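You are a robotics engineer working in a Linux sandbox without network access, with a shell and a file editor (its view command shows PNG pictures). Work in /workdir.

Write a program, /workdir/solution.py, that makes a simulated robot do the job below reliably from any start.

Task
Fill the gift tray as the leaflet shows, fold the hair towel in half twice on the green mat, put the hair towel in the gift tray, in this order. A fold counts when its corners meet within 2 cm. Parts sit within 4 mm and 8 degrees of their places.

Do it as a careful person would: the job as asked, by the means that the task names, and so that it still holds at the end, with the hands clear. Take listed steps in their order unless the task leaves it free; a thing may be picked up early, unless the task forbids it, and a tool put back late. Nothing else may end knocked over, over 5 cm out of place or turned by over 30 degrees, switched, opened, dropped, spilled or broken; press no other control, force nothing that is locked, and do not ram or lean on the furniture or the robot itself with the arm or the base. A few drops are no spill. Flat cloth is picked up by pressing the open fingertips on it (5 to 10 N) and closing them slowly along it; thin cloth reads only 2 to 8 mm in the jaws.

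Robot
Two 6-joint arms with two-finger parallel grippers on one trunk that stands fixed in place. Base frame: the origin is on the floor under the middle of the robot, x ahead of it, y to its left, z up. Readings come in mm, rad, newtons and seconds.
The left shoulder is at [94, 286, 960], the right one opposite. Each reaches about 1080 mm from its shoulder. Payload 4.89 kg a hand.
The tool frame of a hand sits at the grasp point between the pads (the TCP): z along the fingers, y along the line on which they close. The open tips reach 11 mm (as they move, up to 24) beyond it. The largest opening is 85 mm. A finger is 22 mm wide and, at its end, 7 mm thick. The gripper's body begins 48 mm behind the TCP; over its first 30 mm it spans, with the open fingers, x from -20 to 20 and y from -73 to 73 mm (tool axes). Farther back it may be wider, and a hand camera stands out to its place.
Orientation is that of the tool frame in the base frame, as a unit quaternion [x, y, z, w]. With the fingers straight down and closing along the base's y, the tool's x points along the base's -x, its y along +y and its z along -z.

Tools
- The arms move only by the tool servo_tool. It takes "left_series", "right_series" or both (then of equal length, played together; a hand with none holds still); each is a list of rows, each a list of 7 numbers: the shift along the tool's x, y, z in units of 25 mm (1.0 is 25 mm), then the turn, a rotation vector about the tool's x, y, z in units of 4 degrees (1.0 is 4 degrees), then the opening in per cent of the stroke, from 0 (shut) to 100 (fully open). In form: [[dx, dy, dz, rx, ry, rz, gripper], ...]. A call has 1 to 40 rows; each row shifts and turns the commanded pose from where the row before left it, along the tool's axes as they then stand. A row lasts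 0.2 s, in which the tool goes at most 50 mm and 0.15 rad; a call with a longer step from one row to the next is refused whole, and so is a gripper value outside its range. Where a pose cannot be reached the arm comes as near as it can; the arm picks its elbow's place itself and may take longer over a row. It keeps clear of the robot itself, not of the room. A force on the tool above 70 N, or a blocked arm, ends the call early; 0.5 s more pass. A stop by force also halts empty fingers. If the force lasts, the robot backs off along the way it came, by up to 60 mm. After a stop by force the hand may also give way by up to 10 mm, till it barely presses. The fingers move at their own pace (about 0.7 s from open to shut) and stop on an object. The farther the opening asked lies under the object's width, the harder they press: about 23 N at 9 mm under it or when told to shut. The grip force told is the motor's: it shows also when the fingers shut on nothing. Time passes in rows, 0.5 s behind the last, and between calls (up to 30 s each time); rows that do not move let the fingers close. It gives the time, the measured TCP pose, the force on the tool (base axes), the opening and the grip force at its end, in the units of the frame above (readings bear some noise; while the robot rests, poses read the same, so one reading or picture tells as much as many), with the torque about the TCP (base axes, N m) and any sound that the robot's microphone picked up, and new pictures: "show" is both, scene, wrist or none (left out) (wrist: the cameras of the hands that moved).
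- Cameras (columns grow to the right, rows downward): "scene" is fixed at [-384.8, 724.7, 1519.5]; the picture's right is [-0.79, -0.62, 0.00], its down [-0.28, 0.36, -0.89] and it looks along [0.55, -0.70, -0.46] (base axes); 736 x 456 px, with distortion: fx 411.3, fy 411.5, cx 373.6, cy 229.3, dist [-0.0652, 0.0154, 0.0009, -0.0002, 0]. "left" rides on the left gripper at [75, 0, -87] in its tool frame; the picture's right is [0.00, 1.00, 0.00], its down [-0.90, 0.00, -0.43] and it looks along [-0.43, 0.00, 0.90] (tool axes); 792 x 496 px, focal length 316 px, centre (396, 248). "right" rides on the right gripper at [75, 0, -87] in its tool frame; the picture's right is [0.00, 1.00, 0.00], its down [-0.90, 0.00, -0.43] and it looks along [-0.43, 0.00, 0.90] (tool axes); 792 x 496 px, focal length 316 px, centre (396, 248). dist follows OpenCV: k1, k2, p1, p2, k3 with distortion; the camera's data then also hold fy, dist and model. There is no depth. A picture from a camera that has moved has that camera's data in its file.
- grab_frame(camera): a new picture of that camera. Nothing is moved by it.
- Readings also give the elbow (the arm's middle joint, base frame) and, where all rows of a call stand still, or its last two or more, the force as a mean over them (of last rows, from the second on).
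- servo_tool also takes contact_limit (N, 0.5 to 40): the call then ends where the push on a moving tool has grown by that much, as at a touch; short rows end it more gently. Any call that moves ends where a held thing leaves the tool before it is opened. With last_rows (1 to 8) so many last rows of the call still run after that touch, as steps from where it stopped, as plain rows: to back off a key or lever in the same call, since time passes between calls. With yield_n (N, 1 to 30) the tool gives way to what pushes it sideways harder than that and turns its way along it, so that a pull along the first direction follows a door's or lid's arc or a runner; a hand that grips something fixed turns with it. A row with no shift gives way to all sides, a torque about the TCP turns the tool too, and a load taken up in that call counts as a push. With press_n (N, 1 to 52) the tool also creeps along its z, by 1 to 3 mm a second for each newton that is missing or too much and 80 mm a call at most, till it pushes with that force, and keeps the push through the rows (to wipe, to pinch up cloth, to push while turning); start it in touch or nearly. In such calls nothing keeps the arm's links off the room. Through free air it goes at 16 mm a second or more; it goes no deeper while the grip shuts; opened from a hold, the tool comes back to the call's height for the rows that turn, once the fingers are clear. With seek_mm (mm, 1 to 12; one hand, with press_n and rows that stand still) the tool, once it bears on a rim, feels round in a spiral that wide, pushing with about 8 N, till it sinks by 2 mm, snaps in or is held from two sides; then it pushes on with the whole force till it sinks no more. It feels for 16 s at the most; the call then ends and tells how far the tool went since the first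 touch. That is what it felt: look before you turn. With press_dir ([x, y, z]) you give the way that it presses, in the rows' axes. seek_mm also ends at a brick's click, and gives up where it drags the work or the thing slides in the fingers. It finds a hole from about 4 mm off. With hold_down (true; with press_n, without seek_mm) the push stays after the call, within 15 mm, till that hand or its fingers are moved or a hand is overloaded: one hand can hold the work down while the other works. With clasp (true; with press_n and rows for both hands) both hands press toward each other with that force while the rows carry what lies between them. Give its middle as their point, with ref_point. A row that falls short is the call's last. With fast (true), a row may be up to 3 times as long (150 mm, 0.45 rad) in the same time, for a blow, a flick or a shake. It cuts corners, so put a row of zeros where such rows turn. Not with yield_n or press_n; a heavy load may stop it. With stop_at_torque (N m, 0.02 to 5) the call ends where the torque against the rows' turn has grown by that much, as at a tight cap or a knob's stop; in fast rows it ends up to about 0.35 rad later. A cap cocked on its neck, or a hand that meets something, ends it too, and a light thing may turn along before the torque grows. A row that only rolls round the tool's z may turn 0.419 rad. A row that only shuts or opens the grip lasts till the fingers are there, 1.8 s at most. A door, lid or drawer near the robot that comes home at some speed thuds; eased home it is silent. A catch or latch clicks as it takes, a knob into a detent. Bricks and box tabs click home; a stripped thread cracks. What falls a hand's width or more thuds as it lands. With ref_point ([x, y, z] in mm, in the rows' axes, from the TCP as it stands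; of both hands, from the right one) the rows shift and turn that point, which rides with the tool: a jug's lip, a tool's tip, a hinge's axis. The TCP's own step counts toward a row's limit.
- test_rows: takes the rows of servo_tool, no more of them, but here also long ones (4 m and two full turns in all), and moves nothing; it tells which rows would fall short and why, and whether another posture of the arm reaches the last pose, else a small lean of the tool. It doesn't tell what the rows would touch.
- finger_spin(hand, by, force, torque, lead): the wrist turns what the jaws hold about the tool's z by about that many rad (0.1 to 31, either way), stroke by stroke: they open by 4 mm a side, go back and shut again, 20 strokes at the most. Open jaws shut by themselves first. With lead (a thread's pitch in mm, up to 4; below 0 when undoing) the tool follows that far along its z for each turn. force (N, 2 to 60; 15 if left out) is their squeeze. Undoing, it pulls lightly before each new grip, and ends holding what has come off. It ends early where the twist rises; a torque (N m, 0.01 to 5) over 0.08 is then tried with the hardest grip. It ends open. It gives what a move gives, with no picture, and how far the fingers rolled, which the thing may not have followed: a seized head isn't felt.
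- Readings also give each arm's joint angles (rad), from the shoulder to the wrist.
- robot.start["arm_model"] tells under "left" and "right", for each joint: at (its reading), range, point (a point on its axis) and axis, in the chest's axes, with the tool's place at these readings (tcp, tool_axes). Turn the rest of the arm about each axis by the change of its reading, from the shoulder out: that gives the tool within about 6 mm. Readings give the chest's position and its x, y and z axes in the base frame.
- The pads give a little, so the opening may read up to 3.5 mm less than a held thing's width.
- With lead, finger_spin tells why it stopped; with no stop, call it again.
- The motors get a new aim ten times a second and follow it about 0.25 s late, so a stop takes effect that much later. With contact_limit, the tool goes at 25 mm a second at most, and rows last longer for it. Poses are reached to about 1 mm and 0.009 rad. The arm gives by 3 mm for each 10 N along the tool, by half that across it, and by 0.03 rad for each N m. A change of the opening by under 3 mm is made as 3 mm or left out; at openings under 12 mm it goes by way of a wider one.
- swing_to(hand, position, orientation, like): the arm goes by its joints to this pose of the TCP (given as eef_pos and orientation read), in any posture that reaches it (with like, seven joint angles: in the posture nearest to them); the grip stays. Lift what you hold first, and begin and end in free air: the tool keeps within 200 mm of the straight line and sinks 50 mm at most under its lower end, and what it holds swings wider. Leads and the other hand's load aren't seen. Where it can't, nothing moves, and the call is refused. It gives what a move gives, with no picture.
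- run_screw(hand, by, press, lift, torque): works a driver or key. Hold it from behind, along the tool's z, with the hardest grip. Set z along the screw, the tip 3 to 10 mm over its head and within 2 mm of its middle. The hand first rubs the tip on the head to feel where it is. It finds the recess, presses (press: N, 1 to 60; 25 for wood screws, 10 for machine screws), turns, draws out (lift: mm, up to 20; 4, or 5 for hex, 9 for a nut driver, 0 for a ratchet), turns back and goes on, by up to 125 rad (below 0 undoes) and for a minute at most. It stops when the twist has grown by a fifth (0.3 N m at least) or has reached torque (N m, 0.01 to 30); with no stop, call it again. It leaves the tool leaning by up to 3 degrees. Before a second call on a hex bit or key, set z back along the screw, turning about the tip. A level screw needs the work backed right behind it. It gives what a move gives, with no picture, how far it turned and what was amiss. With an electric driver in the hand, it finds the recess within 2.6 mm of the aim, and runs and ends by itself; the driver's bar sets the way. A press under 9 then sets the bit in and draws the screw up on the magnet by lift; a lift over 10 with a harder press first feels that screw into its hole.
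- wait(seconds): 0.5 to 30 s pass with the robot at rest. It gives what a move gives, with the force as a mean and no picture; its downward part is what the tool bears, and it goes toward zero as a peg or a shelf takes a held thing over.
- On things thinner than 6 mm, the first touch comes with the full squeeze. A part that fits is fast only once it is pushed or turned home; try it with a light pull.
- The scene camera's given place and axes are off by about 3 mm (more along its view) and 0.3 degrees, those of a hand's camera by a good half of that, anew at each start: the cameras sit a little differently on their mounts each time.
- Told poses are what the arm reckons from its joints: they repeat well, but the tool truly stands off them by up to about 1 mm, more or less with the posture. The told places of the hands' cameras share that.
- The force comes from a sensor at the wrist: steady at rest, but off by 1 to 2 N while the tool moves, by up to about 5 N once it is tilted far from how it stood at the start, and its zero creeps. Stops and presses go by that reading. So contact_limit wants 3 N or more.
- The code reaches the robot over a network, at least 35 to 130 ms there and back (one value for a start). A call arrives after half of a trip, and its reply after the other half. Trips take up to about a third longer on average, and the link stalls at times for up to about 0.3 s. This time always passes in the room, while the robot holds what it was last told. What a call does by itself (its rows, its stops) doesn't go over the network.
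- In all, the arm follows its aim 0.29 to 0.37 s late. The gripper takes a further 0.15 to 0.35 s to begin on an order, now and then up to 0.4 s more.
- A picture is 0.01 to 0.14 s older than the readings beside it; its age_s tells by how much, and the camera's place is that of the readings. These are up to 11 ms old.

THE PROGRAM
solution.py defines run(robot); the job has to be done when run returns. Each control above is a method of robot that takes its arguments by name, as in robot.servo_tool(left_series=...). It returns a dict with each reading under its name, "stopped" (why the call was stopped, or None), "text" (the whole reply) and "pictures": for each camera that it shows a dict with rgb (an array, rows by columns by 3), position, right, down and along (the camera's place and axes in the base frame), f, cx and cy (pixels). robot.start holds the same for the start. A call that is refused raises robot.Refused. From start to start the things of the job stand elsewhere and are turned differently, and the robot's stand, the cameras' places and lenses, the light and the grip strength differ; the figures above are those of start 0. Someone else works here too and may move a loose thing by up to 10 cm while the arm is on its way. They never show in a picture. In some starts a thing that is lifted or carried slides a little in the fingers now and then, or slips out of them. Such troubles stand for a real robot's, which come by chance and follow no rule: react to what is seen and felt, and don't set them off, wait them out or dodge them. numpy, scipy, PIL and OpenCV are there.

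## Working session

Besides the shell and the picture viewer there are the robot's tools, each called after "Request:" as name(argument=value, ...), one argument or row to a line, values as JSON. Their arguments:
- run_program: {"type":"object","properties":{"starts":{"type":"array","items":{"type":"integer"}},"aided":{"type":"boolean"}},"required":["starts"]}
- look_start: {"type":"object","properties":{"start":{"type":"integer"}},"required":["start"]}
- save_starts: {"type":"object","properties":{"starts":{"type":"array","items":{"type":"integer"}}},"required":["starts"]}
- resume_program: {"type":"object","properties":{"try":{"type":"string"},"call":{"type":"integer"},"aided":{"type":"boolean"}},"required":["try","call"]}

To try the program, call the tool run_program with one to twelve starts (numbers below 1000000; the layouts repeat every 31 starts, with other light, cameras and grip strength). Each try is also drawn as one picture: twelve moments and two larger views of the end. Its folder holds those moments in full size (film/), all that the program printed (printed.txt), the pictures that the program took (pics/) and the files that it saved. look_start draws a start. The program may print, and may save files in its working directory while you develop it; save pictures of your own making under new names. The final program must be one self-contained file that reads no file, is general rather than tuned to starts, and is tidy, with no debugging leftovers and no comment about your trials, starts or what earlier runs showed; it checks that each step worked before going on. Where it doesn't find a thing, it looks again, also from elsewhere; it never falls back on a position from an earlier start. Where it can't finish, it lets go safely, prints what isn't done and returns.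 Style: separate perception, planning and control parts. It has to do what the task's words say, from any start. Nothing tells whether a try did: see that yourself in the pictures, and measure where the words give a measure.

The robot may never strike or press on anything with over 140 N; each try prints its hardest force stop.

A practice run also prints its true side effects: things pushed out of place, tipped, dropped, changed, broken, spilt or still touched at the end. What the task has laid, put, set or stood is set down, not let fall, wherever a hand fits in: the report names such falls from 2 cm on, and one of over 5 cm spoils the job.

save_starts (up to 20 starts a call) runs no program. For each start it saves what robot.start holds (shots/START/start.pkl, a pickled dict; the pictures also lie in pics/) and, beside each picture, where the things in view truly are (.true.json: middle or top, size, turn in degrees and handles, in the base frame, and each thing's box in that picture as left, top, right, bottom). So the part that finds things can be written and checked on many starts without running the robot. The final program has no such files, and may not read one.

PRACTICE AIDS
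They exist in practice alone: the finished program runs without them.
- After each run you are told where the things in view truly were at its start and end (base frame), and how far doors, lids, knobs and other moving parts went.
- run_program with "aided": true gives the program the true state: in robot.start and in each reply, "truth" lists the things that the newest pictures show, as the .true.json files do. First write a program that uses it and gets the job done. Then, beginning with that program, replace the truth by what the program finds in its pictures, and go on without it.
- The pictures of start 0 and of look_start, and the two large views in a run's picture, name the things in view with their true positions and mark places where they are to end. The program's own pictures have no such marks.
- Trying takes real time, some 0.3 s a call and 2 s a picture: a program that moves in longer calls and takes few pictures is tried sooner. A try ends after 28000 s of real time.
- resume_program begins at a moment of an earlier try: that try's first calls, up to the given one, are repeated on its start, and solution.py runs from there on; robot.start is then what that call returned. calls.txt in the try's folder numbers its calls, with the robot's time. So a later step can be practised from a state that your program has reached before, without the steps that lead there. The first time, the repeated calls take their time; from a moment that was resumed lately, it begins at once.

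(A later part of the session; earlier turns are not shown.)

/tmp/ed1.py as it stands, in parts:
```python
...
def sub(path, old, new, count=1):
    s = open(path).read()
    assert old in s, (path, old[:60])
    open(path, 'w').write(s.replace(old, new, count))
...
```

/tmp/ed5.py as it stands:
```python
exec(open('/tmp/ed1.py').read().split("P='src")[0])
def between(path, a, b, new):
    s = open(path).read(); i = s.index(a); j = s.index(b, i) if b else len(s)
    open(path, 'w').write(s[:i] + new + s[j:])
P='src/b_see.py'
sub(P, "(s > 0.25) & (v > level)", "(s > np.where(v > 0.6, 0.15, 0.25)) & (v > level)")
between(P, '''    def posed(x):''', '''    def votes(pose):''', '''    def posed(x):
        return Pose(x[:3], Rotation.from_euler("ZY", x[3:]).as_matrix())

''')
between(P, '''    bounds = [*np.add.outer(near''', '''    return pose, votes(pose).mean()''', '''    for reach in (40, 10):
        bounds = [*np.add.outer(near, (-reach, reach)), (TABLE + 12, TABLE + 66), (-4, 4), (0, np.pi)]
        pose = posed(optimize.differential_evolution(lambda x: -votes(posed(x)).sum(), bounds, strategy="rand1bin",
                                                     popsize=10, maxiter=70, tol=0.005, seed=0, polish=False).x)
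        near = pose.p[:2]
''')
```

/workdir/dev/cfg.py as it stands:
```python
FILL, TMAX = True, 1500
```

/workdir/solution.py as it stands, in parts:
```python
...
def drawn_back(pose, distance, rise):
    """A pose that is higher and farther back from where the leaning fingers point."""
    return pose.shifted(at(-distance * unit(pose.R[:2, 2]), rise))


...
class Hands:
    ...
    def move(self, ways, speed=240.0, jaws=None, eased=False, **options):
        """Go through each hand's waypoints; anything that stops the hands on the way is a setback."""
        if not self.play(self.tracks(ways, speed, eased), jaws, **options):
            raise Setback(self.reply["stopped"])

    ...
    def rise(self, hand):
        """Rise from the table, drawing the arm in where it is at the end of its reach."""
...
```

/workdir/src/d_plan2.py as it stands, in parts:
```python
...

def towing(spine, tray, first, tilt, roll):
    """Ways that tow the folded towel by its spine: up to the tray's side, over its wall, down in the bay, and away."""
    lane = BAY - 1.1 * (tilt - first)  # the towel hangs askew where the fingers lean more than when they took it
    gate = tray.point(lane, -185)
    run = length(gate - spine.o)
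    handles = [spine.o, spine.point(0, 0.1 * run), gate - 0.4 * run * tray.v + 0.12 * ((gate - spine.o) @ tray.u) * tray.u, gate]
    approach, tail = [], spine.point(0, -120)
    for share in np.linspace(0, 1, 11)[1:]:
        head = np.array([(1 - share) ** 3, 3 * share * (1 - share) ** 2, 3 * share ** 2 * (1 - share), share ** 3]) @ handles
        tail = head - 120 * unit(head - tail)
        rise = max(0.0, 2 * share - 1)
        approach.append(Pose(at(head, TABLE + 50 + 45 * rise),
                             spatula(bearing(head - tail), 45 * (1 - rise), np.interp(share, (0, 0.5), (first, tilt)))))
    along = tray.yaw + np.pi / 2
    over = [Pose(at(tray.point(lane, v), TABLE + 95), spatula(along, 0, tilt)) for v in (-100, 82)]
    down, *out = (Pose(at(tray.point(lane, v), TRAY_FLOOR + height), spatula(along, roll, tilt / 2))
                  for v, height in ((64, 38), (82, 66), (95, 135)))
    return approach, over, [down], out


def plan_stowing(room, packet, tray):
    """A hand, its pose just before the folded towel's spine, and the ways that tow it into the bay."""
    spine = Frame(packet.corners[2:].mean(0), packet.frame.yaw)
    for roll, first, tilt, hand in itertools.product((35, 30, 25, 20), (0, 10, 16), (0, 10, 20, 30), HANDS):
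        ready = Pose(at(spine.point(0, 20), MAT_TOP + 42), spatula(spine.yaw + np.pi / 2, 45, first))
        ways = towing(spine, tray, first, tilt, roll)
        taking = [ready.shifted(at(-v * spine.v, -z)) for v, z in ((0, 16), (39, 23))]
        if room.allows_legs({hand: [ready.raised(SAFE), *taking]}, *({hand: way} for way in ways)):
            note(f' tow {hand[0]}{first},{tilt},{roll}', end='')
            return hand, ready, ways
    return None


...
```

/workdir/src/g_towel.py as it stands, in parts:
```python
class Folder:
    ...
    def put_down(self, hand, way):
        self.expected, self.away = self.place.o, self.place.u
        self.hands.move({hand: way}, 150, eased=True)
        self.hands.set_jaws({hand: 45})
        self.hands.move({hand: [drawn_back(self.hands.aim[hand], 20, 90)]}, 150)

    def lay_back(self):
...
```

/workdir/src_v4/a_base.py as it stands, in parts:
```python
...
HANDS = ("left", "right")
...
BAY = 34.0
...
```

```bash
cd /workdir; cat > /tmp/ed10.py <<'E'
exec(open('/tmp/ed5.py').read().split("P='src/b_see")[0])
P='src/g_towel.py'
sub(P,"        self.hands.move({hand: [drawn_back(self.hands.aim[hand], 20, 90)]}, 150)\n","        self.hands.rise(hand)\n")
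E
python3 /tmp/ed10.py; cat src_v4/*.py dev/note.py dev/cfg.py dev/x2.py > solution.py; timeout 500 python3 dev/dry.py 1 4 12 2>&1 | cut -c1-300;  bash dev/b.sh dev/cfg.py dev/x2.py; timeout 500 python3 dev/dry.py 4 12 2>&1 | cut -c1-300; grep -h -o "tow .[0-9,]*" runs/05[0-6]*/printed.txt | sort | uniq -c; grep -l "tow .*,2[05] " runs/05*/printed.txt
```

```text
1 [ 825. -205.] 0 [-32.   0.] o-126,44/0,20 nip o+126,20/0,20 o-10,44/0,20 o+126,20/0,20 F1(3,-26,0,(1.0,8,8,0),(1.0,8,8,0)) f2 [r,0,0,0,0] pulled44 towl10,20,35 spine l fetch fetchl[-94,-149]0s fetch fetchr[0,190]0s 8s
4 [ 825. -105.] 0 [-32.   0.] o-10,32/14,20 nip o+114,20/0,20 o-10,32/0,20 o+114,20/0,20 F1(-47,-26,0,(1.0,8,8,0),(1.0,8,8,0)) f2 [r,0,0,0,0] pulled44 towl0,10,35 spine l fetch fetchl[-26,-171]0s fetch fetchr[0,190]0s 8s
12 [825. -55.] 0 [-32.   0.] o-10,32/0,20 nip o+114,20/0,20 o-10,32/0,20 o+114,20/0,20 F1(-97,0,0,(1.0,8,8,0),(1.0,8,8,0)) f2 [r,0,0,0,0] pulled44 towl0,10,35 spine l fetch fetchl[-23,-175]0s fetch fetchr[-24,178]0s 10s
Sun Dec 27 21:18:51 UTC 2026
4 [ 825. -105.] 0 [-32.   0.] o-10,32/14,20 nip o+114,20/0,20 o-10,32/0,20 o+114,20/0,20 F1(-47,-26,0,(1.0,8,8,0),(1.0,8,8,0)) f2 [r,0,0,0,0,130] pulled40 towl0,10,35 spine l fetch fetchl[-10,-183]0s fetch fetchr[0,190]0s 8s
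12 [825. -55.] 0 [-32.   0.] o-10,32/0,20 nip o+114,20/0,20 o-10,32/0,20 o+114,20/0,20 F1(-97,0,0,(1.0,8,8,0),(1.0,8,8,0)) f2 [r,0,0,0,0,130] pulled40 towl0,10,35 spine l fetch fetchl[-6,-186]0s fetch fetchr[-6,187]0s 14s
     25 tow l0,0,35
     16 tow l0,10,35
      1 tow l10,20,30
      1 tow r0,0,35
      2 tow r16,0,35
```

```bash
cd /workdir; cat > /tmp/ed11.py <<'E'
exec(open('/tmp/ed5.py').read().split("P='src/b_see")[0])
P='src/d_plan2.py'
sub(P,'''    lane = BAY - 1.1 * (tilt - first)  # the towel hangs askew where the fingers lean more than when they took it
''','')
sub(P,"def towing(spine, tray, first, tilt, roll):","def towing(spine, tray, lane, first, tilt, roll):")
sub(P,'''    """A hand, its pose just before the folded towel's spine, and the ways that tow it into the bay."""
''','''    """A hand, its pose just before the folded towel's spine, and the ways that tow it into the bay.

    The towel hangs askew where the fingers come to lean more than when they took it, so they keep that much aside.
    """
''')
sub(P,"    for roll, first, tilt, hand in itertools.product((35, 30, 25, 20), (0, 10, 16), (0, 10, 20, 30), HANDS):",
      "    for roll, first, tilt, aside, hand in itertools.product((35, 30, 25, 20), (0, 10, 16), (0, 10, 20, 30), (1.1, 0.5, 0), HANDS):")
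sub(P,"towing(spine, tray, first, tilt, roll)\n        taking","towing(spine, tray, BAY - aside * (tilt - first), first, tilt, roll)\n        taking")
sub(P,"{first},{tilt},{roll}'","{first},{tilt},{roll},{aside}'")
E
python3 /tmp/ed11.py; bash dev/b.sh dev/cfg.py dev/x2.py; timeout 500 python3 dev/dry.py 1 3 4 2>&1 | cut -c1-300
```

```text
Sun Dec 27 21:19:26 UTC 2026
1 [ 825. -205.] 0 [-32.   0.] o-126,44/0,20 nip o+126,20/0,20 o-10,44/0,20 o+126,20/0,20 F1(3,-26,0,(1.0,8,8,0),(1.0,8,8,0)) f2 [r,0,0,0,0,130] pulled40 towl10,20,35,0 spine l fetch fetchl[-79,-162]0s fetch fetchr[0,190]0s 8s
3 [855. 175.] 90 [16. 62.] o+10,20/0,20 nip o-114,20/0,44 o-114,20/0,44 o+114,20/14,20 F1(97,31,90,(0.8,-8,-32,180),(1.0,16,8,0)) f2 [l,0,0,22,0,130] pulled40 towr16,0,35,0 spine r fetch fetchl[0,-190]0s fetch fetchl[-7,-188]0s 15s
4 [ 825. -105.] 0 [-32.   0.] o-10,32/14,20 nip o+114,20/0,20 o-10,32/0,20 o+114,20/0,20 F1(-47,-26,0,(1.0,8,8,0),(1.0,8,8,0)) f2 [r,0,0,0,0,130] pulled40 towl0,10,35,1.1 spine l fetch fetchl[-10,-183]0s fetch fetchr[0,190]0s 9s
```

Request:
run_program(
  starts=[931,932,933,947,948,954,964,978,979,985,936,940],
  aided=true,
)

```text
start 931: the program ran to its end; ended at 883 s after 361 calls; force stops 0; side effects: none; picture: runs/057_start931/film.png
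truly, at the start (base frame, mm): mini shampoo middle [714.0, 299.0, 782.0], turned 91.0 degrees; mini conditioner middle [701.0, 216.0, 782.0], turned -80.0 degrees; mini shower gel middle [664.0, 279.0, 782.0], turned -3.0 degrees; wrapped soap middle [698.0, 83.0, 760.0], turned -158.0 degrees; hair towel middle [853.0, -282.0, 763.0], its own corners [[838.0, -298.0, 745.0], [966.0, -384.0, 747.0], [918.0, -146.0, 745.0], [731.0, -173.0, 745.0]], 34% lying open; green mat top [825.0, -205.0, 742.0], turned -90.0 degrees; gift tray top [914.0, 185.0, 745.0], turned 180.0 degrees
truly, at the end (base frame, mm): mini shampoo middle [783.0, 283.0, 787.0], turned 122.0 degrees; mini conditioner middle [783.0, 225.0, 787.0], turned -79.0 degrees; mini shower gel middle [783.0, 166.0, 787.0], turned -3.0 degrees; wrapped soap middle [783.0, 95.0, 765.0], turned 179.0 degrees; hair towel middle [933.0, 193.0, 757.0], its own corners [[1002.0, 105.0, 748.0], [1007.0, 90.0, 752.0], [1008.0, 108.0, 759.0], [1007.0, 109.0, 765.0]], 27% lying open; green mat top [825.0, -205.0, 742.0], turned -90.0 degrees; gift tray top [914.0, 185.0, 745.0], turned 180.0 degrees
truly, parts that move: red mailer left inner wall turns from 90 (shut) to 0 (open) degrees: -0 at the start, -0 to -0 on the way, -0 at the end; red mailer left front ear turns from 90 (shut) to 0 (open) degrees: -0 at the start, -0 to -0 on the way, -0 at the end; red mailer left outer wall turns from 90 (shut) to 0 (open) degrees: -0 at the start, -0 to -0 on the way, -0 at the end; red mailer left back ear turns from 90 (shut) to 0 (open) degrees: 0 at the start, 0 to 0 on the way, 0 at the end; red mailer left wall top turns from 90 (shut) to 0 (open) degrees: -0 at the start, -0 to -0 on the way, -0 at the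 end; red mailer left lid wing turns from 90 (shut) to 0 (open) degrees: 0 at the start, 0 to 0 on the way, 0 at the end; red mailer lid turns from 90 (shut) to 0 (open) degrees: -0 at the start, -0 to -0 on the way, -0 at the end; red mailer front wall turns from 90 (shut) to 0 (open) degrees: 0 at the start, 0 to 0 on the way, 0 at the end
 STOCK sham 9 STOCK show 9 STOP persist:1469>put_in:1539>set_down:1584>move:1305 stopped in row 5 (left hand): the held thing left the tool; the comman {'l': ([725, 297, 865], [-1.0, 0.0, -0.0]), 'r': ([481, -460, 1080], [-0.0, 0.0, -0.0])}
Trying again: stopped in row 5 (left hand): the held thing left the tool; the commanded pose is now the measured one
 0 [-167.0, 112.0] near 3 ([1, 0, 0], 0)
 sham [1.2, -0.8] cond [0.5, -0.2] show [0.9, -0.2] soap [1.3, 1.5]t142 a0.35  
  open-1 [(3,29),(1,32)] [6.8, 8.0];  half 186 [6.8, 5.6];t203 a0.59  
  open+1 [(2,35),(1,59)] [7.6, 8.8];  half 159 [5.6, 8.8];t246 a0.70  
  open-1 [(3,34),(0,17)] [4.4, 11.6];  half 167 [4.4, 10.8];t286 a0.85  
  open+1 [(2,37),(1,33)] [4.4, 7.6];  half 168 [4.0, 4.4];t334 a1.00 (4,9,-680,1471) [277,278,414,399] [[0,0],[-4,-3],[-2,0],[2,0]]
 F1 (1,0,0,(1.0,8,8,0),(1.0,8,8,0))  f1 [4.4, 4.4];t367 a0.52 (7,11,-334,593) [144,139,424,425] [[-13,11],[-4,1],[-9,-1],[-3,-10]]
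 e0,0#0 e8,0#1  f2 ['r', 0, 0, 0, 0, 130] [10.8]; w0.0/64 w0.0/64 w0.0/64 w0.0/64 w0.0/64 w0.0/64 w0.1/64 w0.3/64 w1.0/64 pulled 32t430 a0.28 (11,8,449,0) [148,143,210,222] S19 [[-18,20],[-8,10],[-5,6],[-6,19]]
 e0,12#2 tow l10,20,35,0  spine l [14.8];t466 a0.28 (12,8,-308,0) [158,139,203,212] S25 [[-26,10],[-21,0],[-15,9],[-15,24]]
 e0,20#3 REJECT  MISS l 2.4 [2.4];  fetch [10.0];t515 a0.26 (17,71,185,12) 
  open+1 [(0,113),(3,18)] [12.4, 9.6];  half 90 [11.2, 9.2]; NOWAY finish:1698>step:1727>open_out:1828>move:1305 16 l[897, -112, 775] reach
Trying again: the arms cannot take that way
t570 a0.25 (31,34,-94,0) 
  MISS l 1.6 [1.6];  MISS l 0.0 [];nip  open+1 [(1,167),(0,33)] [4.0, 3.6];  half 110 [2.8, 4.0];t643 a0.50  
  open-1 [(3,32),(0,22)] [7.2, 4.0];  half 172 [5.2, 4.4];t692 a0.95 (6,16,-603,863) [263,255,386,417] [[1,5],[0,1],[-2,-1],[-9,-20]]
  open+1 [(2,38),(1,30)] [6.4, 6.8];  half 176 [6.0, 6.0];t741 a1.00 (3,9,-661,1789) [274,276,417,401] [[0,0],[-1,-1],[-3,1],[0,-1]]
 F1 (0,-26,0,(1.0,8,8,0),(1.0,8,8,0))  f1 [4.4, 4.4];t777 a0.52 (6,11,-296,598) [143,139,421,424] [[-11,9],[-3,-1],[-8,-1],[-3,-8]]
 e0,0#4 e7,0#5  f2 ['r', 0, 0, 0, 0, 130] [9.2]; w0.2/64 w1.6/64 pulled 7t822 a0.27 (10,8,395,0) [146,147,207,217] S14 [[-15,9],[-5,-1],[-4,5],[-7,13]]
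 e0,8#6 tow l10,20,35,0  spine l [9.6];t859 a0.27 (12,6,-270,0) [154,141,200,214] S19 [[-20,14],[-16,-2],[-14,16],[-14,17]]
 e0,12#7Done.

start 932: the program ran to its end; ended at 576 s after 270 calls; force stops 0; side effects: none; picture: runs/057_start932/film.png
truly, at the start (base frame, mm): mini shampoo middle [630.0, 361.0, 782.0], turned -142.0 degrees; mini conditioner middle [635.0, 300.0, 782.0], turned -169.0 degrees; mini shower gel middle [625.0, 244.0, 782.0], turned -73.0 degrees; wrapped soap middle [638.0, 155.0, 760.0], turned -114.0 degrees; hair towel middle [793.0, -235.0, 763.0], its own corners [[779.0, -250.0, 745.0], [921.0, -317.0, 747.0], [836.0, -110.0, 745.0], [665.0, -132.0, 745.0]], 35% lying open; green mat top [775.0, -155.0, 742.0], turned -90.0 degrees; gift tray top [864.0, 235.0, 745.0], turned 180.0 degrees; gift tray middle [830.0, 235.0, 757.0], turned 180.0 degrees
truly, at the end (base frame, mm): mini shampoo middle [736.0, 333.0, 787.0], turned -142.0 degrees; mini conditioner middle [736.0, 275.0, 787.0], turned -169.0 degrees; mini shower gel middle [736.0, 216.0, 787.0], turned -73.0 degrees; wrapped soap middle [736.0, 146.0, 765.0], turned -180.0 degrees; hair towel middle [872.0, 252.0, 757.0], its own corners [[932.0, 158.0, 748.0], [935.0, 143.0, 754.0], [934.0, 153.0, 759.0], [934.0, 156.0, 765.0]], 27% lying open; green mat top [775.0, -155.0, 742.0], turned -90.0 degrees; gift tray top [867.0, 235.0, 745.0], turned -180.0 degrees; red mailer left front ear middle [656.0, -628.0, 741.0], turned to -0.0 degrees (shut 90.0, open 0.0); red mailer left inner wall middle [733.0, -561.0, 741.0], turned to -0.0 degrees (shut 90.0, open 0.0)
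truly, parts that move: red mailer left front ear turns from 90 (shut) to 0 (open) degrees: -0 at the start, -0 to -0 on the way, -0 at the end; red mailer left inner wall turns from 90 (shut) to 0 (open) degrees: -0 at the start, -0 to -0 on the way, -0 at the end; red mailer left wall top turns from 90 (shut) to 0 (open) degrees: -0 at the start, -0 to -0 on the way, -0 at the end; red mailer left outer wall turns from 90 (shut) to 0 (open) degrees: -0 at the start, -0 to -0 on the way, -0 at the end; red mailer left back ear turns from 90 (shut) to 0 (open) degrees: 0 at the start, 0 to 0 on the way, 0 at the end; red mailer left lid wing turns from 90 (shut) to 0 (open) degrees: 0 at the start, 0 to 0 on the way, 0 at the end; red mailer lid turns from 90 (shut) to 0 (open) degrees: -0 at the start, -0 to -0 on the way, -0 at the end; red mailer back wall turns from 90 (shut) to 0 (open) degrees: -0 at the start, -0 to -0 on the way, -0 at the end
 sham [1.5, -0.3] cond [-1.2, 0.5] show [1.1, -1.1] EARLY soap 14.6 [-1. -1.  0.] [-0.   6.3]Trying again: the soap does not go into its place
 fallen 0.83 0 [-196.0, -78.0] near 3 ([2, 0, 2], 0)
Trying again: the soap is not in the jaws
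 fallen 0.83 0 [-191.0, 12.0] near 1 ([3, 0, 2], 0)
 EARLY soap 14.5 [-2. -1. -2.] [1.3 5.8]Trying again: the soap does not go into its place
 fallen 0.85 0 [-189.0, 12.0] near 1 ([2, 0, 2], 0)
 EARLY soap 15.9 [-2. -0. -0.] [ 1.5 -2.7] STOP fill:1460>persist:1469>put_in:1540>is_home:1603 stopped in row 2 (left hand): it sank and bears again, or is held from {'l': ([737, 144, 792], [0.0, 0.0, 1.0]), 'r': ([480, -460, 1080], [0.0, 1.0, 0.0])}
 SEEK [-0.7 -0.7  0.3] time: 222.4
left_eef_pos: [736.6, 144.2, 792.3]
left_orientation: [0.706, 0.708, -0.001, -0.001]
left_wrist_force: [0.1, 0.1, 0.9]
left_mean force: [-1.99, -0.6 soap [0.7, 1.5]t244 a0.36  
  open-1 [(3,32),(1,28)] [6.8, 3.6];  half 191 [4.9, 3.6];t300 a0.57  
  open+1 [(2,34),(1,53)] [6.5, 7.9];  half 172 [5.9, 7.9];t346 a0.78  
  open-1 [(3,34),(0,31)] [7.6, 8.8];  half 172 [6.5, 7.6];t392 a0.91  
  open+1 [(2,34),(1,32)] [7.6, 7.6];  half 167 [6.5, 5.9];t443 a1.01 (4,9,-680,1743) [279,279,416,398] [[1,0],[-4,0],[-6,2],[0,0]]
 F1 (21,-1,0,(1.0,8,8,0),(1.0,8,8,0))  f1 [5.9, 4.3];t482 a0.53 (7,9,-330,670) [145,140,421,426] [[-14,12],[-6,3],[-10,0],[-5,-9]]
 e0,0#0 e8,0#1  f2 ['r', 0, 0, 0, 0, 130] [8.8]; w1.7/64 pulled 4t524 a0.27 (8,6,430,0) [143,145,206,217] S13 [[-12,12],[-2,3],[-8,5],[-9,12]]
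 e0,6#2 tow l0,0,35,1.1  spine l [8.8];t558 a0.27 (7,6,86,0) [146,145,207,223] S15 [[-14,17],[-10,2],[-12,12],[-12,15]]
 e0,8#3Done.

start 933: the program ran to its end; ended at 1515 s after 551 calls; force stops 0; side effects: none; picture: runs/057_start933/film.png
truly, at the start (base frame, mm): mini shampoo middle [336.0, 19.0, 782.0], turned -123.0 degrees; mini conditioner middle [392.0, 36.0, 782.0], turned -1.0 degrees; mini shower gel middle [477.0, 52.0, 782.0], turned 20.0 degrees; wrapped soap middle [572.0, 35.0, 760.0], turned -25.0 degrees; hair towel middle [873.0, 176.0, 766.0], its own corners [[882.0, 167.0, 745.0], [936.0, 310.0, 752.0], [815.0, 239.0, 781.0], [762.0, 43.0, 745.0]], 30% lying open; gift tray top [465.0, 264.0, 745.0], turned -90.0 degrees; gift leaflet middle [732.0, 515.0, 873.0], turned 11.0 degrees; gift tray middle [465.0, 230.0, 757.0], turned -90.0 degrees
truly, at the end (base frame, mm): mini shampoo middle [367.0, 134.0, 787.0], turned -123.0 degrees; mini conditioner middle [426.0, 134.0, 787.0], turned -1.0 degrees; mini shower gel middle [484.0, 134.0, 787.0], turned 19.0 degrees; wrapped soap middle [554.0, 134.0, 765.0], turned -90.0 degrees; hair towel middle [447.0, 267.0, 757.0], its own corners [[537.0, 345.0, 759.0], [534.0, 337.0, 765.0], [538.0, 338.0, 748.0], [553.0, 337.0, 748.0]], 28% lying open; green mat top [855.0, 175.0, 742.0], turned 0.0 degrees; gift tray top [465.0, 265.0, 745.0], turned -90.0 degrees; gift tray middle [465.0, 231.0, 757.0], turned -90.0 degrees; gift leaflet middle [731.0, 516.0, 873.0], turned 11.0 degrees
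truly, parts that move: red mailer left inner wall turns from 90 (shut) to 0 (open) degrees: -0 at the start, -0 to -0 on the way, -0 at the end; red mailer left back ear turns from 90 (shut) to 0 (open) degrees: 0 at the start, 0 to 0 on the way, 0 at the end; red mailer left lid wing turns from 90 (shut) to 0 (open) degrees: 0 at the start, 0 to 0 on the way, 0 at the end; red mailer left outer wall turns from 90 (shut) to 0 (open) degrees: -0 at the start, -0 to -0 on the way, -0 at the end; red mailer left front ear turns from 90 (shut) to 0 (open) degrees: -0 at the start, -0 to -0 on the way, -0 at the end; red mailer back wall turns from 90 (shut) to 0 (open) degrees: -0 at the start, -0 to -0 on the way, -0 at the end; red mailer left wall top turns from 90 (shut) to 0 (open) degrees: -0 at the start, -0 to -0 on the way, -0 at the end; red mailer lid turns from 90 (shut) to 0 (open) degrees: -0 at the start, -0 to -0 on the way, -0 at the end
0) 
  open-1 [(1,18),(3,150)] [7.6, 8.7];  half 99 [6.8, 7.6];t570 a0.36  
  open-1 [(1,15),(3,92)] [4.4, 8.7];  half 178 [3.6, 8.4];t616 a0.72  
 STOP step:1727>open_out:1816>take:1772>pinch:1393 stopped in row 3 (right hand): the held thing left the tool; the comma {'l': ([890, 302, 771], [-1.0, -0.0, 2.0]), 'r': ([664, 23, 776], [0.0, 1.0, 2.0])}
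  MISS r 33.6 [6.1, 33.6];  open+1 [(1,31),(3,69)] [4.4, 12.7];  half 177 [4.4, 12.3];t670 a0.70  
  slide l [-46.   7.] 0 [];t682 a0.73  
  open+1 [(1,36),(2,68)] [6.5, 8.4];  half 185 [6.1, 8.0];t728 a0.76  
  open-1 [(0,29),(2,64)] [6.1, 8.7];  half 186 [4.4, 8.4];t778 a0.63  
nip  open+1 [(1,33),(2,39)] [4.0, 6.8];  half 171 [4.0, 4.4];t823 a0.87  
  open-1 [(0,29),(3,41)] [6.8, 7.2];  half 148 [6.5, 6.5];t876 a0.92  
  open+1 [(1,31),(2,45)] [6.1, 6.5];  half 164 [4.4, 5.5];t925 a0.94 (7,15,571,-1712) [265,274,378,402] [[12,47],[1,2],[2,1],[1,1]]
  open+1 [(1,37),(2,42)] [6.1, 6.5];  half 169 [6.1, 4.8];t975 a0.97 (3,12,575,-1747) [271,269,412,389] [[1,-6],[3,-6],[5,0],[1,0]]
 F1 (97,31,91,(0.8,-8,-24,180),(1.0,16,8,0))  f1 [6.8, 6.8];t1029 a0.52 (9,13,-307,234) [140,136,423,429] [[-9,14],[-6,0],[-8,0],[-5,-15]]
 e0,0#4 e14,0#5 REJECT  MISS l 0.0 [];  MISS l 26.0 [26.0];  MISS l 30.0 [30.0];  MISS l 42.8 [42.8];Trying again: the fingers did not get hold of the towel
t1091 a0.52 (8,16,-303,390) [141,136,421,427] [[-9,14],[-6,0],[-10,2],[-4,-11]]
  MISS l 0.0 [];  MISS l 26.0 [26.0];  MISS l 30.0 [30.0];  MISS l 42.8 [42.8];Trying again: the fingers did not get hold of the towel
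t1143 a0.52 (7,17,-306,434) [141,136,418,429] [[-9,14],[-6,0],[-9,1],[-3,-12]]
  slide l [-22. -92.] 0 [];t1158 a0.49 (6,38,-236,829) 
  slide l [-10. -40.] 0 [];t1172 a0.47 (3,49,-162,619) 
nip  open-1 [(1,18),(2,118)] [6.1, 2.9];  half 173 [3.6, 2.5];t1221 a0.76  
  open+1 [(1,31),(3,27)] [4.4, 7.2];  half 192 [4.4, 6.5];t1267 a0.78  
  fetch [4.4];t1291 a0.33  
  open-1 [(2,66),(0,38)] [5.5, 7.2];  half 171 [5.5, 6.8];t1338 a0.80  
  open+1 [(2,37),(1,39)] [6.8, 7.2];  half 174 [6.5, 6.1];t1387 a0.97 (3,12,-104,1372) [274,268,409,398] [[1,-8],[-1,-5],[7,-2],[1,-1]]
 F1 (97,31,91,(0.8,-8,-24,180),(1.0,16,8,0))  f1 [4.0, 4.4];t1428 a0.52 (7,11,453,-892) [142,139,421,428] [[-8,13],[-5,2],[-10,1],[-6,-11]]
 e0,0#6 e10,0#7  f2 ['l', 0, 0, 22, 0, 130] [9.1]; w0.0/61 w0.0/54 w0.0/47 w0.7/43 w2.0/40 pulled 15t1482 a0.27 (8,7,-440,0) [144,144,211,211] S15 [[-10,10],[-8,-1],[-2,9],[-11,14]]
 e7,12#8 tow l16,20,30,1.1  spine l [8.7];TIME UP

start 947: the program ran to its end; ended at 668 s after 259 calls; force stops 0; side effects: none; picture: runs/057_start947/film.png
truly, at the start (base frame, mm): mini shampoo middle [328.0, -40.0, 782.0], turned 164.0 degrees; mini conditioner middle [441.0, -79.0, 782.0], turned 117.0 degrees; mini shower gel middle [508.0, -54.0, 782.0], turned 59.0 degrees; wrapped soap middle [574.0, -64.0, 760.0], turned -1.0 degrees; hair towel middle [955.0, 61.0, 763.0], its own corners [[966.0, 45.0, 745.0], [1069.0, 152.0, 746.0], [835.0, 145.0, 745.0], [810.0, -13.0, 745.0]], 34% lying open; green mat top [855.0, 75.0, 742.0], turned 0.0 degrees; gift tray top [465.0, 164.0, 745.0], turned -90.0 degrees; gift leaflet middle [760.0, 409.0, 873.0], turned -4.0 degrees; gift tray middle [465.0, 130.0, 757.0], turned -90.0 degrees
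truly, at the end (base frame, mm): mini shampoo middle [368.0, 30.0, 787.0], turned 165.0 degrees; mini conditioner middle [426.0, 30.0, 787.0], turned 117.0 degrees; mini shower gel middle [485.0, 31.0, 787.0], turned 59.0 degrees; wrapped soap middle [557.0, 31.0, 765.0], turned -90.0 degrees; hair towel middle [447.0, 168.0, 757.0], its own corners [[539.0, 230.0, 748.0], [551.0, 236.0, 757.0], [546.0, 231.0, 761.0], [539.0, 233.0, 767.0]], 27% lying open; green mat top [855.0, 75.0, 742.0], turned 0.0 degrees; gift tray top [466.0, 163.0, 745.0], turned -90.0 degrees; gift leaflet middle [760.0, 409.0, 873.0], turned -4.0 degrees; gift tray middle [466.0, 129.0, 757.0], turned -90.0 degrees
truly, parts that move: red mailer left inner wall turns from 90 (shut) to 0 (open) degrees: -0 at the start, -0 to -0 on the way, -0 at the end; red mailer left wall top turns from 90 (shut) to 0 (open) degrees: -0 at the start, -0 to -0 on the way, -0 at the end; red mailer left back ear turns from 90 (shut) to 0 (open) degrees: 0 at the start, 0 to 0 on the way, 0 at the end; red mailer left outer wall turns from 90 (shut) to 0 (open) degrees: -0 at the start, -0 to -0 on the way, -0 at the end; red mailer left lid wing turns from 90 (shut) to 0 (open) degrees: 0 at the start, 0 to 0 on the way, 0 at the end; red mailer left front ear turns from 90 (shut) to 0 (open) degrees: -0 at the start, -0 to -0 on the way, -0 at the end; red mailer back wall turns from 90 (shut) to 0 (open) degrees: -0 at the start, -0 to -0 on the way, -0 at the end; red mailer lid turns from 90 (shut) to 0 (open) degrees: -0 at the start, -0 to -0 on the way, -0 at the end
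 STOCK cond None sham [-0.7, -0.5] STOCK cond None cond [-1.8, 0.2] show [-0.9, -0.2] soap [-2.6, -2.4]t147 a0.34  
  open+1 [(1,44),(3,30)] [6.8, 4.1];  half 184 [6.5, 4.4];t202 a0.57  
  open-1 [(1,21),(2,32)] [9.5, 6.5];  half 150 [8.5, 6.5];t248 a0.71  
  open+1 [(0,39),(3,33)] [6.1, 4.8];  half 148 [3.7, 4.4];t294 a0.86 (4,27,265,1745) 
  open-1 [(1,40),(2,31)] [5.4, 8.5];  half 143 [4.8, 2.7];t339 a0.85 (18,37,104,1676) 
  open-1 [(1,63),(2,31)] [3.7, 6.1];  half 170 [3.7, 4.4];t386 a0.74  
  open+1 [(1,73),(3,33)] [8.5, 6.8];  half 192 [8.2, 4.8];t436 a0.65  
nip  open-1 [(1,22),(2,32)] [4.4, 4.4];  half 174 [4.1, 4.1];t480 a0.73  
  open+1 [(0,41),(3,35)] [6.5, 8.2];  half 159 [4.4, 4.1];t530 a0.98 (7,10,533,-1725) [275,263,410,399] [[1,-3],[-1,3],[-5,6],[4,-1]]
 F1 (81,31,92,(0.4,-16,-32,180),(1.0,8,8,0))  f1 [4.1, 4.4];t577 a0.52 (7,7,-334,498) [141,140,419,427] [[-11,12],[-6,9],[-3,-1],[-3,-7]]
 e0,0#0 e7,0#1  f2 ['l', 0, 0, 28, 0, 130] [9.5]; w2.9/64 pulled 2t614 a0.27 (8,5,599,0) [147,143,209,220] S13 [[-9,13],[2,7],[-6,6],[-2,17]]
 e0,6#2 tow r0,0,35,1.1  spine r [9.5];t652 a0.27 (10,8,64,0) [148,143,206,219] S13 [[-10,15],[-4,3],[-9,8],[-7,15]]
 e0,6#3Done.

start 948: the program ran to its end; ended at 1236 s after 445 calls; force stops 0; side effects: none; picture: runs/057_start948/film.png
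truly, at the start (base frame, mm): mini shampoo middle [330.0, -89.0, 782.0], turned 41.0 degrees; mini conditioner middle [432.0, -75.0, 782.0], turned -3.0 degrees; mini shower gel middle [497.0, -56.0, 782.0], turned -2.0 degrees; wrapped soap middle [561.0, -56.0, 760.0], turned -17.0 degrees; hair towel middle [905.0, 54.0, 763.0], its own corners [[912.0, 45.0, 746.0], [1016.0, 150.0, 746.0], [797.0, 144.0, 745.0], [758.0, -53.0, 745.0]], 35% lying open; green mat top [855.0, 75.0, 742.0], turned 0.0 degrees; gift tray top [465.0, 164.0, 745.0], turned -90.0 degrees; gift leaflet middle [796.0, 433.0, 873.0], turned -10.0 degrees; gift tray middle [465.0, 130.0, 757.0], turned -90.0 degrees
truly, at the end (base frame, mm): mini shampoo middle [367.0, 34.0, 787.0], turned 41.0 degrees; mini conditioner middle [425.0, 34.0, 787.0], turned -3.0 degrees; mini shower gel middle [483.0, 34.0, 787.0], turned -2.0 degrees; wrapped soap middle [554.0, 34.0, 765.0], turned -90.0 degrees; hair towel middle [445.0, 168.0, 757.0], its own corners [[536.0, 235.0, 765.0], [541.0, 238.0, 759.0], [555.0, 235.0, 750.0], [539.0, 234.0, 748.0]], 28% lying open; green mat top [855.0, 75.0, 742.0], turned 0.0 degrees; gift tray top [465.0, 165.0, 745.0], turned -90.0 degrees; gift leaflet middle [796.0, 433.0, 873.0], turned -10.0 degrees; gift tray middle [465.0, 131.0, 757.0], turned -90.0 degrees
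truly, parts that move: red mailer left inner wall turns from 90 (shut) to 0 (open) degrees: -0 at the start, -0 to -0 on the way, -0 at the end; red mailer left back ear turns from 90 (shut) to 0 (open) degrees: 0 at the start, 0 to 0 on the way, 0 at the end; red mailer left outer wall turns from 90 (shut) to 0 (open) degrees: -0 at the start, -0 to -0 on the way, -0 at the end; red mailer left lid wing turns from 90 (shut) to 0 (open) degrees: 0 at the start, 0 to 0 on the way, 0 at the end; red mailer left front ear turns from 90 (shut) to 0 (open) degrees: -0 at the start, -0 to -0 on the way, -0 at the end; red mailer left wall top turns from 90 (shut) to 0 (open) degrees: -0 at the start, -0 to -0 on the way, -0 at the end; red mailer back wall turns from 90 (shut) to 0 (open) degrees: -0 at the start, -0 to -0 on the way, -0 at the end; red mailer lid turns from 90 (shut) to 0 (open) degrees: -0 at the start, -0 to -0 on the way, -0 at the end
 half 148 [4.0, 3.3];t309 a0.83 (5,15,-132,1705) [267,258,362,328] [[0,-1],[2,-3],[-35,-76],[-6,-34]]
  open+1 [(1,48),(2,42)] [7.6, 6.3];  half 124 [7.3, 6.3];t358 a0.84  
  open-1 [(0,39),(3,35)] [6.9, 4.0];  half 165 [4.3, 4.0];t402 a0.95 (3,19,582,-1712) [267,263,388,405] [[0,-2],[3,-6],[4,4],[-2,1]]
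 F1 (81,31,90,(0.6,-8,-32,180),(1.0,8,8,0))  f1 [6.3, 6.3];t456 a0.51 (9,14,-331,284) [140,138,416,430] [[-5,14],[-6,2],[-9,1],[-4,-14]]
 e0,0#0 e14,0#1 REJECT  slide l [-31. -76.] 0 [];t478 a0.50 (12,30,-322,769) 
  MISS l 2.0 [2.0];nip  open-1 [(1,21),(2,122)] [3.3, 4.0];  half 175 [2.0, 3.3];t535 a0.80  
  open+1 [(1,8),(2,52)] [4.0, 7.6];  half 152 [4.0, 7.6];t582 a0.93 (7,16,362,-1596) [274,237,404,392] [[0,-2],[-3,-6],[-12,-31],[2,8]]
  open-1 [(0,37),(3,35)] [6.3, 4.3];  half 166 [5.6, 4.3];t625 a0.97 (11,13,532,-1749) [269,266,396,404] [[0,-4],[3,-6],[-14,-15],[-1,0]]
 F1 (81,31,90,(0.6,-8,-32,180),(1.0,8,8,0))  f1 [6.3, 6.3];t679 a0.52 (10,14,-326,457) [139,141,419,430] [[-6,14],[-5,1],[-11,0],[-5,-16]]
 e0,0#2 e14,0#3 REJECT  MISS r 2.6 [4.3, 2.6];  MISS r 2.6 [4.0, 2.6];nip  open-1 [(1,27),(3,33)] [4.0, 7.3]; STOP step:1727>open_out:1821>carry:1785>move:1305 stopped in row 15 (left hand): the held thing left the tool; the comma {'l': ([746, 248, 1078], [0.0, 1.0, -0.0]), 'r': ([728, -50, 1074], [-0.0, 0.0, -0.0])}
Trying again: stopped in row 15 (left hand): the held thing left the tool; the commanded pose is now the measured one
t762 a0.33  
  open+1 [(2,32),(0,89)] [8.2, 8.2];  half 180 [7.9, 7.9];t812 a0.41  
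  open-1 [(2,23),(0,11)] [7.9, 7.3];  half 173 [7.6, 4.3];t857 a0.48  
  open+1 [(2,37),(0,85)] [8.9, 8.9];  half 176 [7.3, 8.2];t899 a0.70  
  open-1 [(2,33),(0,80)] [4.3, 10.6];  half 186 [4.3, 9.2];t942 a0.65  
nip  open+1 [(3,33),(0,47)] [4.0, 6.9];  half 173 [3.6, 3.6];t987 a0.79  
  open-1 [(2,33),(1,52)] [4.3, 7.6];  half 146 [4.0, 3.6];t1033 a0.91 (5,37,0,531) 
  open+1 [(3,40),(0,54)] [4.0, 6.3];  half 162 [4.0, 4.3];t1082 a0.95 (4,12,-163,1258) [266,272,406,399] [[2,-11],[2,0],[2,2],[1,1]]
 F1 (81,24,88,(0.4,-8,-32,180),(1.0,8,8,0))  f1 [6.9, 4.3];t1130 a0.51 (6,11,468,-903) [138,140,419,423] [[-6,16],[-5,1],[-9,9],[-5,-7]]
 e0,0#4 e12,0#5  f2 ['l', 0, 0, 28, 0, 130] [9.2]; w0.0/50 w0.0/43 w0.1/38 w1.2/34 pulled 13t1182 a0.27 (11,7,-399,0) [141,143,210,217] S17 [[-5,14],[-4,0],[-1,9],[-6,17]]
 e0,8#6 tow r0,0,35,1.1  spine r [9.2];t1220 a0.27 (10,7,-335,0) [145,141,205,221] S19 [[-11,18],[-11,2],[-7,15],[-10,21]]
 e0,15#7Done.

start 954: the program ran to its end; ended at 541 s after 226 calls; force stops 0; side effects: none; picture: runs/057_start954/film.png
truly, at the start (base frame, mm): mini shampoo middle [320.0, -67.0, 782.0], turned 47.0 degrees; mini conditioner middle [429.0, -54.0, 782.0], turned -29.0 degrees; mini shower gel middle [505.0, -71.0, 782.0], turned -100.0 degrees; wrapped soap middle [563.0, -78.0, 760.0], turned -4.0 degrees; hair towel middle [949.0, 51.0, 765.0], its own corners [[957.0, 43.0, 745.0], [1040.0, 167.0, 747.0], [870.0, 121.0, 746.0], [828.0, -71.0, 745.0]], 30% lying open; green mat top [855.0, 75.0, 742.0], turned 0.0 degrees; gift tray top [465.0, 164.0, 745.0], turned -90.0 degrees; gift leaflet middle [675.0, 425.0, 873.0], turned 5.0 degrees; gift tray middle [465.0, 130.0, 757.0], turned -90.0 degrees
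truly, at the end (base frame, mm): mini shampoo middle [366.0, 30.0, 787.0], turned 47.0 degrees; mini conditioner middle [425.0, 29.0, 787.0], turned -30.0 degrees; mini shower gel middle [482.0, 29.0, 787.0], turned -101.0 degrees; wrapped soap middle [555.0, 30.0, 765.0], turned -89.0 degrees; hair towel middle [447.0, 163.0, 757.0], its own corners [[543.0, 220.0, 748.0], [552.0, 225.0, 754.0], [552.0, 225.0, 760.0], [538.0, 229.0, 766.0]], 27% lying open; green mat top [855.0, 75.0, 742.0], turned 0.0 degrees; gift tray top [465.0, 162.0, 745.0], turned -90.0 degrees; gift leaflet middle [675.0, 425.0, 873.0], turned 5.0 degrees; gift tray middle [465.0, 128.0, 757.0], turned -90.0 degrees
truly, parts that move: red mailer left inner wall turns from 90 (shut) to 0 (open) degrees: -0 at the start, -0 to -0 on the way, -0 at the end; red mailer left wall top turns from 90 (shut) to 0 (open) degrees: -0 at the start, -0 to -0 on the way, -0 at the end; red mailer left back ear turns from 90 (shut) to 0 (open) degrees: 0 at the start, 0 to 0 on the way, 0 at the end; red mailer left outer wall turns from 90 (shut) to 0 (open) degrees: -0 at the start, -0 to -0 on the way, -0 at the end; red mailer left lid wing turns from 90 (shut) to 0 (open) degrees: 0 at the start, 0 to 0 on the way, 0 at the end; red mailer left front ear turns from 90 (shut) to 0 (open) degrees: -0 at the start, -0 to -0 on the way, -0 at the end; red mailer back wall turns from 90 (shut) to 0 (open) degrees: -0 at the start, -0 to -0 on the way, -0 at the end; red mailer lid turns from 90 (shut) to 0 (open) degrees: -0 at the start, -0 to -0 on the way, -0 at the end
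 sham [-0.7, 0.5] cond [-0.7, 0.2] show [-0.9, 1.2] soap [-0.9, -0.4]t139 a0.30  
  open+1 [(1,39),(3,30)] [3.6, 4.8];  half 184 [3.1, 4.8];t184 a0.56  
  open-1 [(1,50),(2,32)] [4.8, 4.0];  half 172 [4.3, 4.0];t228 a0.86 (9,37,7,416) 
  open+1 [(0,41),(3,40)] [6.8, 4.0];  half 152 [6.5, 3.6];t270 a0.87 (4,8,11,1512) [276,245,380,356] [[1,0],[0,-2],[-35,13],[4,-22]]
  open-1 [(1,20),(2,32)] [6.5, 4.8];  half 153 [4.0, 4.3];t315 a0.92 (7,30,-146,-602) 
  open+1 [(0,51),(3,34)] [4.0, 6.8]; STOP step:1727>open_out:1820>carry:1785>move:1305 stopped in row 5 (right hand): the held thing left the tool; the comma {'l': ([897, 280, 848], [-1.0, 1.0, -1.0]), 'r': ([910, -63, 849], [-0.0, 0.0, 0.0])}
Trying again: stopped in row 5 (right hand): the held thing left the tool; the commanded pose is now the measured one
t356 a0.90 (6,37,0,201) 
  open+1 [(0,54),(3,37)] [4.3, 4.0];  half 160 [4.3, 4.0];t402 a0.96 (4,12,574,-1639) [273,269,410,386] [[0,1],[0,-3],[2,7],[5,3]]
 F1 (81,31,92,(0.4,-8,-32,180),(1.0,8,8,0))  f1 [3.6, 5.5];t450 a0.51 (6,6,-295,488) [139,139,418,423] [[-13,8],[-4,3],[-2,1],[0,-8]]
 e0,0#0 e7,0#1  f2 ['l', 0, 0, 28, 0, 130] [9.2]; w0.7/64 w2.4/64 pulled 6t489 a0.27 (10,8,565,0) [139,143,211,219] S19 [[-10,14],[2,9],[-2,5],[2,24]]
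 e0,13#2 tow r0,0,35,1.1  spine r [8.4];t526 a0.26 (7,6,362,0) [146,137,206,215] S15 [[-11,8],[-6,-1],[-6,-1],[-2,13]]
 e0,10#3Done.

start 964: the program ran to its end; ended at 382 s after 172 calls; force stops 0; side effects: none; picture: runs/057_start964/film.png
truly, at the start (base frame, mm): mini shampoo middle [336.0, 19.0, 782.0], turned -123.0 degrees; mini conditioner middle [392.0, 36.0, 782.0], turned -1.0 degrees; mini shower gel middle [477.0, 52.0, 782.0], turned 20.0 degrees; wrapped soap middle [572.0, 35.0, 760.0], turned -25.0 degrees; hair towel middle [873.0, 176.0, 766.0], its own corners [[882.0, 167.0, 745.0], [936.0, 310.0, 752.0], [815.0, 239.0, 781.0], [762.0, 43.0, 745.0]], 30% lying open; gift tray top [465.0, 264.0, 745.0], turned -90.0 degrees; gift leaflet middle [732.0, 515.0, 873.0], turned 11.0 degrees; gift tray middle [465.0, 230.0, 757.0], turned -90.0 degrees
truly, at the end (base frame, mm): mini shampoo middle [367.0, 132.0, 787.0], turned -123.0 degrees; mini conditioner middle [425.0, 131.0, 787.0], turned -1.0 degrees; mini shower gel middle [484.0, 131.0, 787.0], turned 19.0 degrees; wrapped soap middle [554.0, 132.0, 765.0], turned -90.0 degrees; hair towel middle [447.0, 247.0, 757.0], its own corners [[546.0, 299.0, 748.0], [558.0, 301.0, 751.0], [550.0, 309.0, 760.0], [541.0, 312.0, 765.0]], 27% lying open; green mat top [855.0, 175.0, 742.0], turned 0.0 degrees; gift tray top [465.0, 264.0, 745.0], turned -90.0 degrees; gift leaflet middle [732.0, 515.0, 873.0], turned 11.0 degrees; gift tray middle [465.0, 230.0, 757.0], turned -90.0 degrees
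truly, parts that move: red mailer left inner wall turns from 90 (shut) to 0 (open) degrees: -0 at the start, -0 to -0 on the way, -0 at the end; red mailer left back ear turns from 90 (shut) to 0 (open) degrees: 0 at the start, 0 to 0 on the way, 0 at the end; red mailer left lid wing turns from 90 (shut) to 0 (open) degrees: 0 at the start, 0 to 0 on the way, 0 at the end; red mailer left outer wall turns from 90 (shut) to 0 (open) degrees: -0 at the start, -0 to -0 on the way, -0 at the end; red mailer left front ear turns from 90 (shut) to 0 (open) degrees: -0 at the start, -0 to -0 on the way, -0 at the end; red mailer back wall turns from 90 (shut) to 0 (open) degrees: -0 at the start, -0 to -0 on the way, -0 at the end; red mailer left wall top turns from 90 (shut) to 0 (open) degrees: -0 at the start, -0 to -0 on the way, -0 at the end; red mailer lid turns from 90 (shut) to 0 (open) degrees: -0 at the start, -0 to -0 on the way, -0 at the end
 sham [-0.7, -0.1] cond [-0.2, -0.2] show [-0.2, -0.5] soap [0.0, 1.1]t126 a0.30  
  open-1 [(1,33),(3,31)] [6.8, 6.5];  half 193 [5.2, 4.4];t181 a0.61  
  open+1 [(0,31),(3,55)] [6.8, 8.3];  half 154 [4.7, 3.9];t229 a1.00 (4,9,687,-1815) [276,277,415,396] [[0,-1],[-2,-3],[1,1],[2,1]]
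 F1 (81,31,91,(0.8,-8,-32,180),(1.0,8,8,0))  f1 [3.9, 6.0];t275 a0.53 (5,8,-356,611) [141,137,424,433] [[-12,15],[-5,6],[-3,-3],[-1,-13]]
 e0,0#0 e10,0#1  f2 ['l', 0, 0, 28, 0, 130] [11.2]; w0.0/64 w0.0/64 w0.0/64 w0.0/64 w0.0/59 w0.0/58 w0.4/56 w2.0/54 pulled 28t330 a0.28 (7,6,635,0) [148,144,211,225] S15 [[-16,17],[-8,9],[-4,8],[-6,17]]
 e0,9#2 tow r16,0,35,0  spine r [8.8];t367 a0.28 (14,10,-10,0) [149,139,207,221] S20 [[-22,15],[-19,3],[-11,11],[-9,20]]
 e0,15#3Done.

start 978: the program ran to its end; ended at 378 s after 169 calls; force stops 0; side effects: none; picture: runs/057_start978/film.png
truly, at the start (base frame, mm): mini shampoo middle [328.0, -40.0, 782.0], turned 164.0 degrees; mini conditioner middle [441.0, -79.0, 782.0], turned 117.0 degrees; mini shower gel middle [508.0, -54.0, 782.0], turned 59.0 degrees; wrapped soap middle [574.0, -64.0, 760.0], turned -1.0 degrees; hair towel middle [955.0, 61.0, 763.0], its own corners [[966.0, 45.0, 745.0], [1069.0, 152.0, 746.0], [835.0, 145.0, 745.0], [810.0, -13.0, 745.0]], 34% lying open; green mat top [855.0, 75.0, 742.0], turned 0.0 degrees; gift tray top [465.0, 164.0, 745.0], turned -90.0 degrees; gift tray middle [465.0, 130.0, 757.0], turned -90.0 degrees; gift leaflet middle [760.0, 409.0, 873.0], turned -4.0 degrees
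truly, at the end (base frame, mm): mini shampoo middle [367.0, 33.0, 787.0], turned 164.0 degrees; mini conditioner middle [426.0, 33.0, 787.0], turned 117.0 degrees; mini shower gel middle [484.0, 32.0, 787.0], turned 59.0 degrees; wrapped soap middle [554.0, 33.0, 765.0], turned -90.0 degrees; hair towel middle [452.0, 165.0, 757.0], its own corners [[546.0, 222.0, 748.0], [556.0, 228.0, 753.0], [555.0, 232.0, 758.0], [547.0, 230.0, 765.0]], 26% lying open; green mat top [855.0, 75.0, 742.0], turned 0.0 degrees; gift tray top [465.0, 164.0, 745.0], turned -90.0 degrees; gift leaflet middle [760.0, 409.0, 873.0], turned -4.0 degrees; gift tray middle [465.0, 130.0, 757.0], turned -90.0 degrees
truly, parts that move: red mailer left inner wall turns from 90 (shut) to 0 (open) degrees: -0 at the start, -0 to -0 on the way, -0 at the end; red mailer left wall top turns from 90 (shut) to 0 (open) degrees: -0 at the start, -0 to -0 on the way, -0 at the end; red mailer left outer wall turns from 90 (shut) to 0 (open) degrees: -0 at the start, -0 to -0 on the way, -0 at the end; red mailer left back ear turns from 90 (shut) to 0 (open) degrees: 0 at the start, 0 to 0 on the way, 0 at the end; red mailer left front ear turns from 90 (shut) to 0 (open) degrees: -0 at the start, -0 to -0 on the way, -0 at the end; red mailer left lid wing turns from 90 (shut) to 0 (open) degrees: 0 at the start, 0 to 0 on the way, 0 at the end; red mailer back wall turns from 90 (shut) to 0 (open) degrees: -0 at the start, -0 to -0 on the way, -0 at the end; red mailer lid turns from 90 (shut) to 0 (open) degrees: -0 at the start, -0 to -0 on the way, -0 at the end
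 sham [1.3, -0.1] cond [0.5, -0.5] show [0.3, -0.5] soap [0.2, 2.1]t124 a0.35  
  slide l [-148.   36.] 0 [];t139 a0.54  
  open+1 [(0,81),(3,33)] [7.6, 5.9];  half 177 [6.3, 4.0];t194 a0.92 (4,18,206,-1715) [280,207,401,412] [[1,2],[-1,-3],[2,1],[5,9]]
  open-1 [(1,39),(2,30)] [6.3, 4.0];  half 164 [3.6, 4.0];t241 a0.98 (4,16,730,-1201) [272,263,397,415] [[-3,0],[-2,-1],[1,-6],[3,2]]
 F1 (81,31,89,(0.4,-16,-32,180),(1.0,8,8,0))  f1 [4.0, 5.3];t291 a0.53 (6,16,-364,564) [141,136,416,427] [[-14,13],[-3,5],[-3,1],[0,-7]]
 e0,0#0 e8,0#1  f2 ['l', 0, 0, 28, 0, 130] [8.2]; w1.2/64 pulled 4t326 a0.28 (8,7,545,0) [141,144,211,219] S14 [[-12,12],[-1,5],[1,7],[-2,15]]
 e0,6#2 tow r0,0,35,1.1  spine r [8.9];t362 a0.28 (6,7,429,0) [153,135,210,220] S13 [[-18,14],[-12,4],[-8,6],[-10,14]]
 e0,7#3Done.

start 979: the program ran to its end; ended at 830 s after 324 calls; force stops 0; side effects: none; picture: runs/057_start979/film.png
truly, at the start (base frame, mm): mini shampoo middle [330.0, -89.0, 782.0], turned 41.0 degrees; mini conditioner middle [432.0, -75.0, 782.0], turned -3.0 degrees; mini shower gel middle [497.0, -56.0, 782.0], turned -2.0 degrees; wrapped soap middle [561.0, -56.0, 760.0], turned -17.0 degrees; hair towel middle [905.0, 54.0, 763.0], its own corners [[912.0, 45.0, 746.0], [1016.0, 150.0, 746.0], [797.0, 144.0, 745.0], [758.0, -53.0, 745.0]], 35% lying open; green mat top [855.0, 75.0, 742.0], turned 0.0 degrees; gift tray top [465.0, 164.0, 745.0], turned -90.0 degrees; gift tray middle [465.0, 130.0, 757.0], turned -90.0 degrees; gift leaflet middle [796.0, 433.0, 873.0], turned -10.0 degrees
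truly, at the end (base frame, mm): mini shampoo middle [367.0, 33.0, 787.0], turned 41.0 degrees; mini conditioner middle [425.0, 33.0, 787.0], turned -3.0 degrees; mini shower gel middle [483.0, 33.0, 787.0], turned -2.0 degrees; wrapped soap middle [554.0, 33.0, 765.0], turned -90.0 degrees; hair towel middle [443.0, 167.0, 757.0], its own corners [[551.0, 231.0, 753.0], [536.0, 238.0, 748.0], [536.0, 235.0, 766.0], [539.0, 236.0, 758.0]], 26% lying open; green mat top [855.0, 75.0, 742.0], turned 0.0 degrees; gift tray top [465.0, 164.0, 745.0], turned -90.0 degrees; gift leaflet middle [796.0, 433.0, 873.0], turned -10.0 degrees; gift tray middle [465.0, 130.0, 757.0], turned -90.0 degrees
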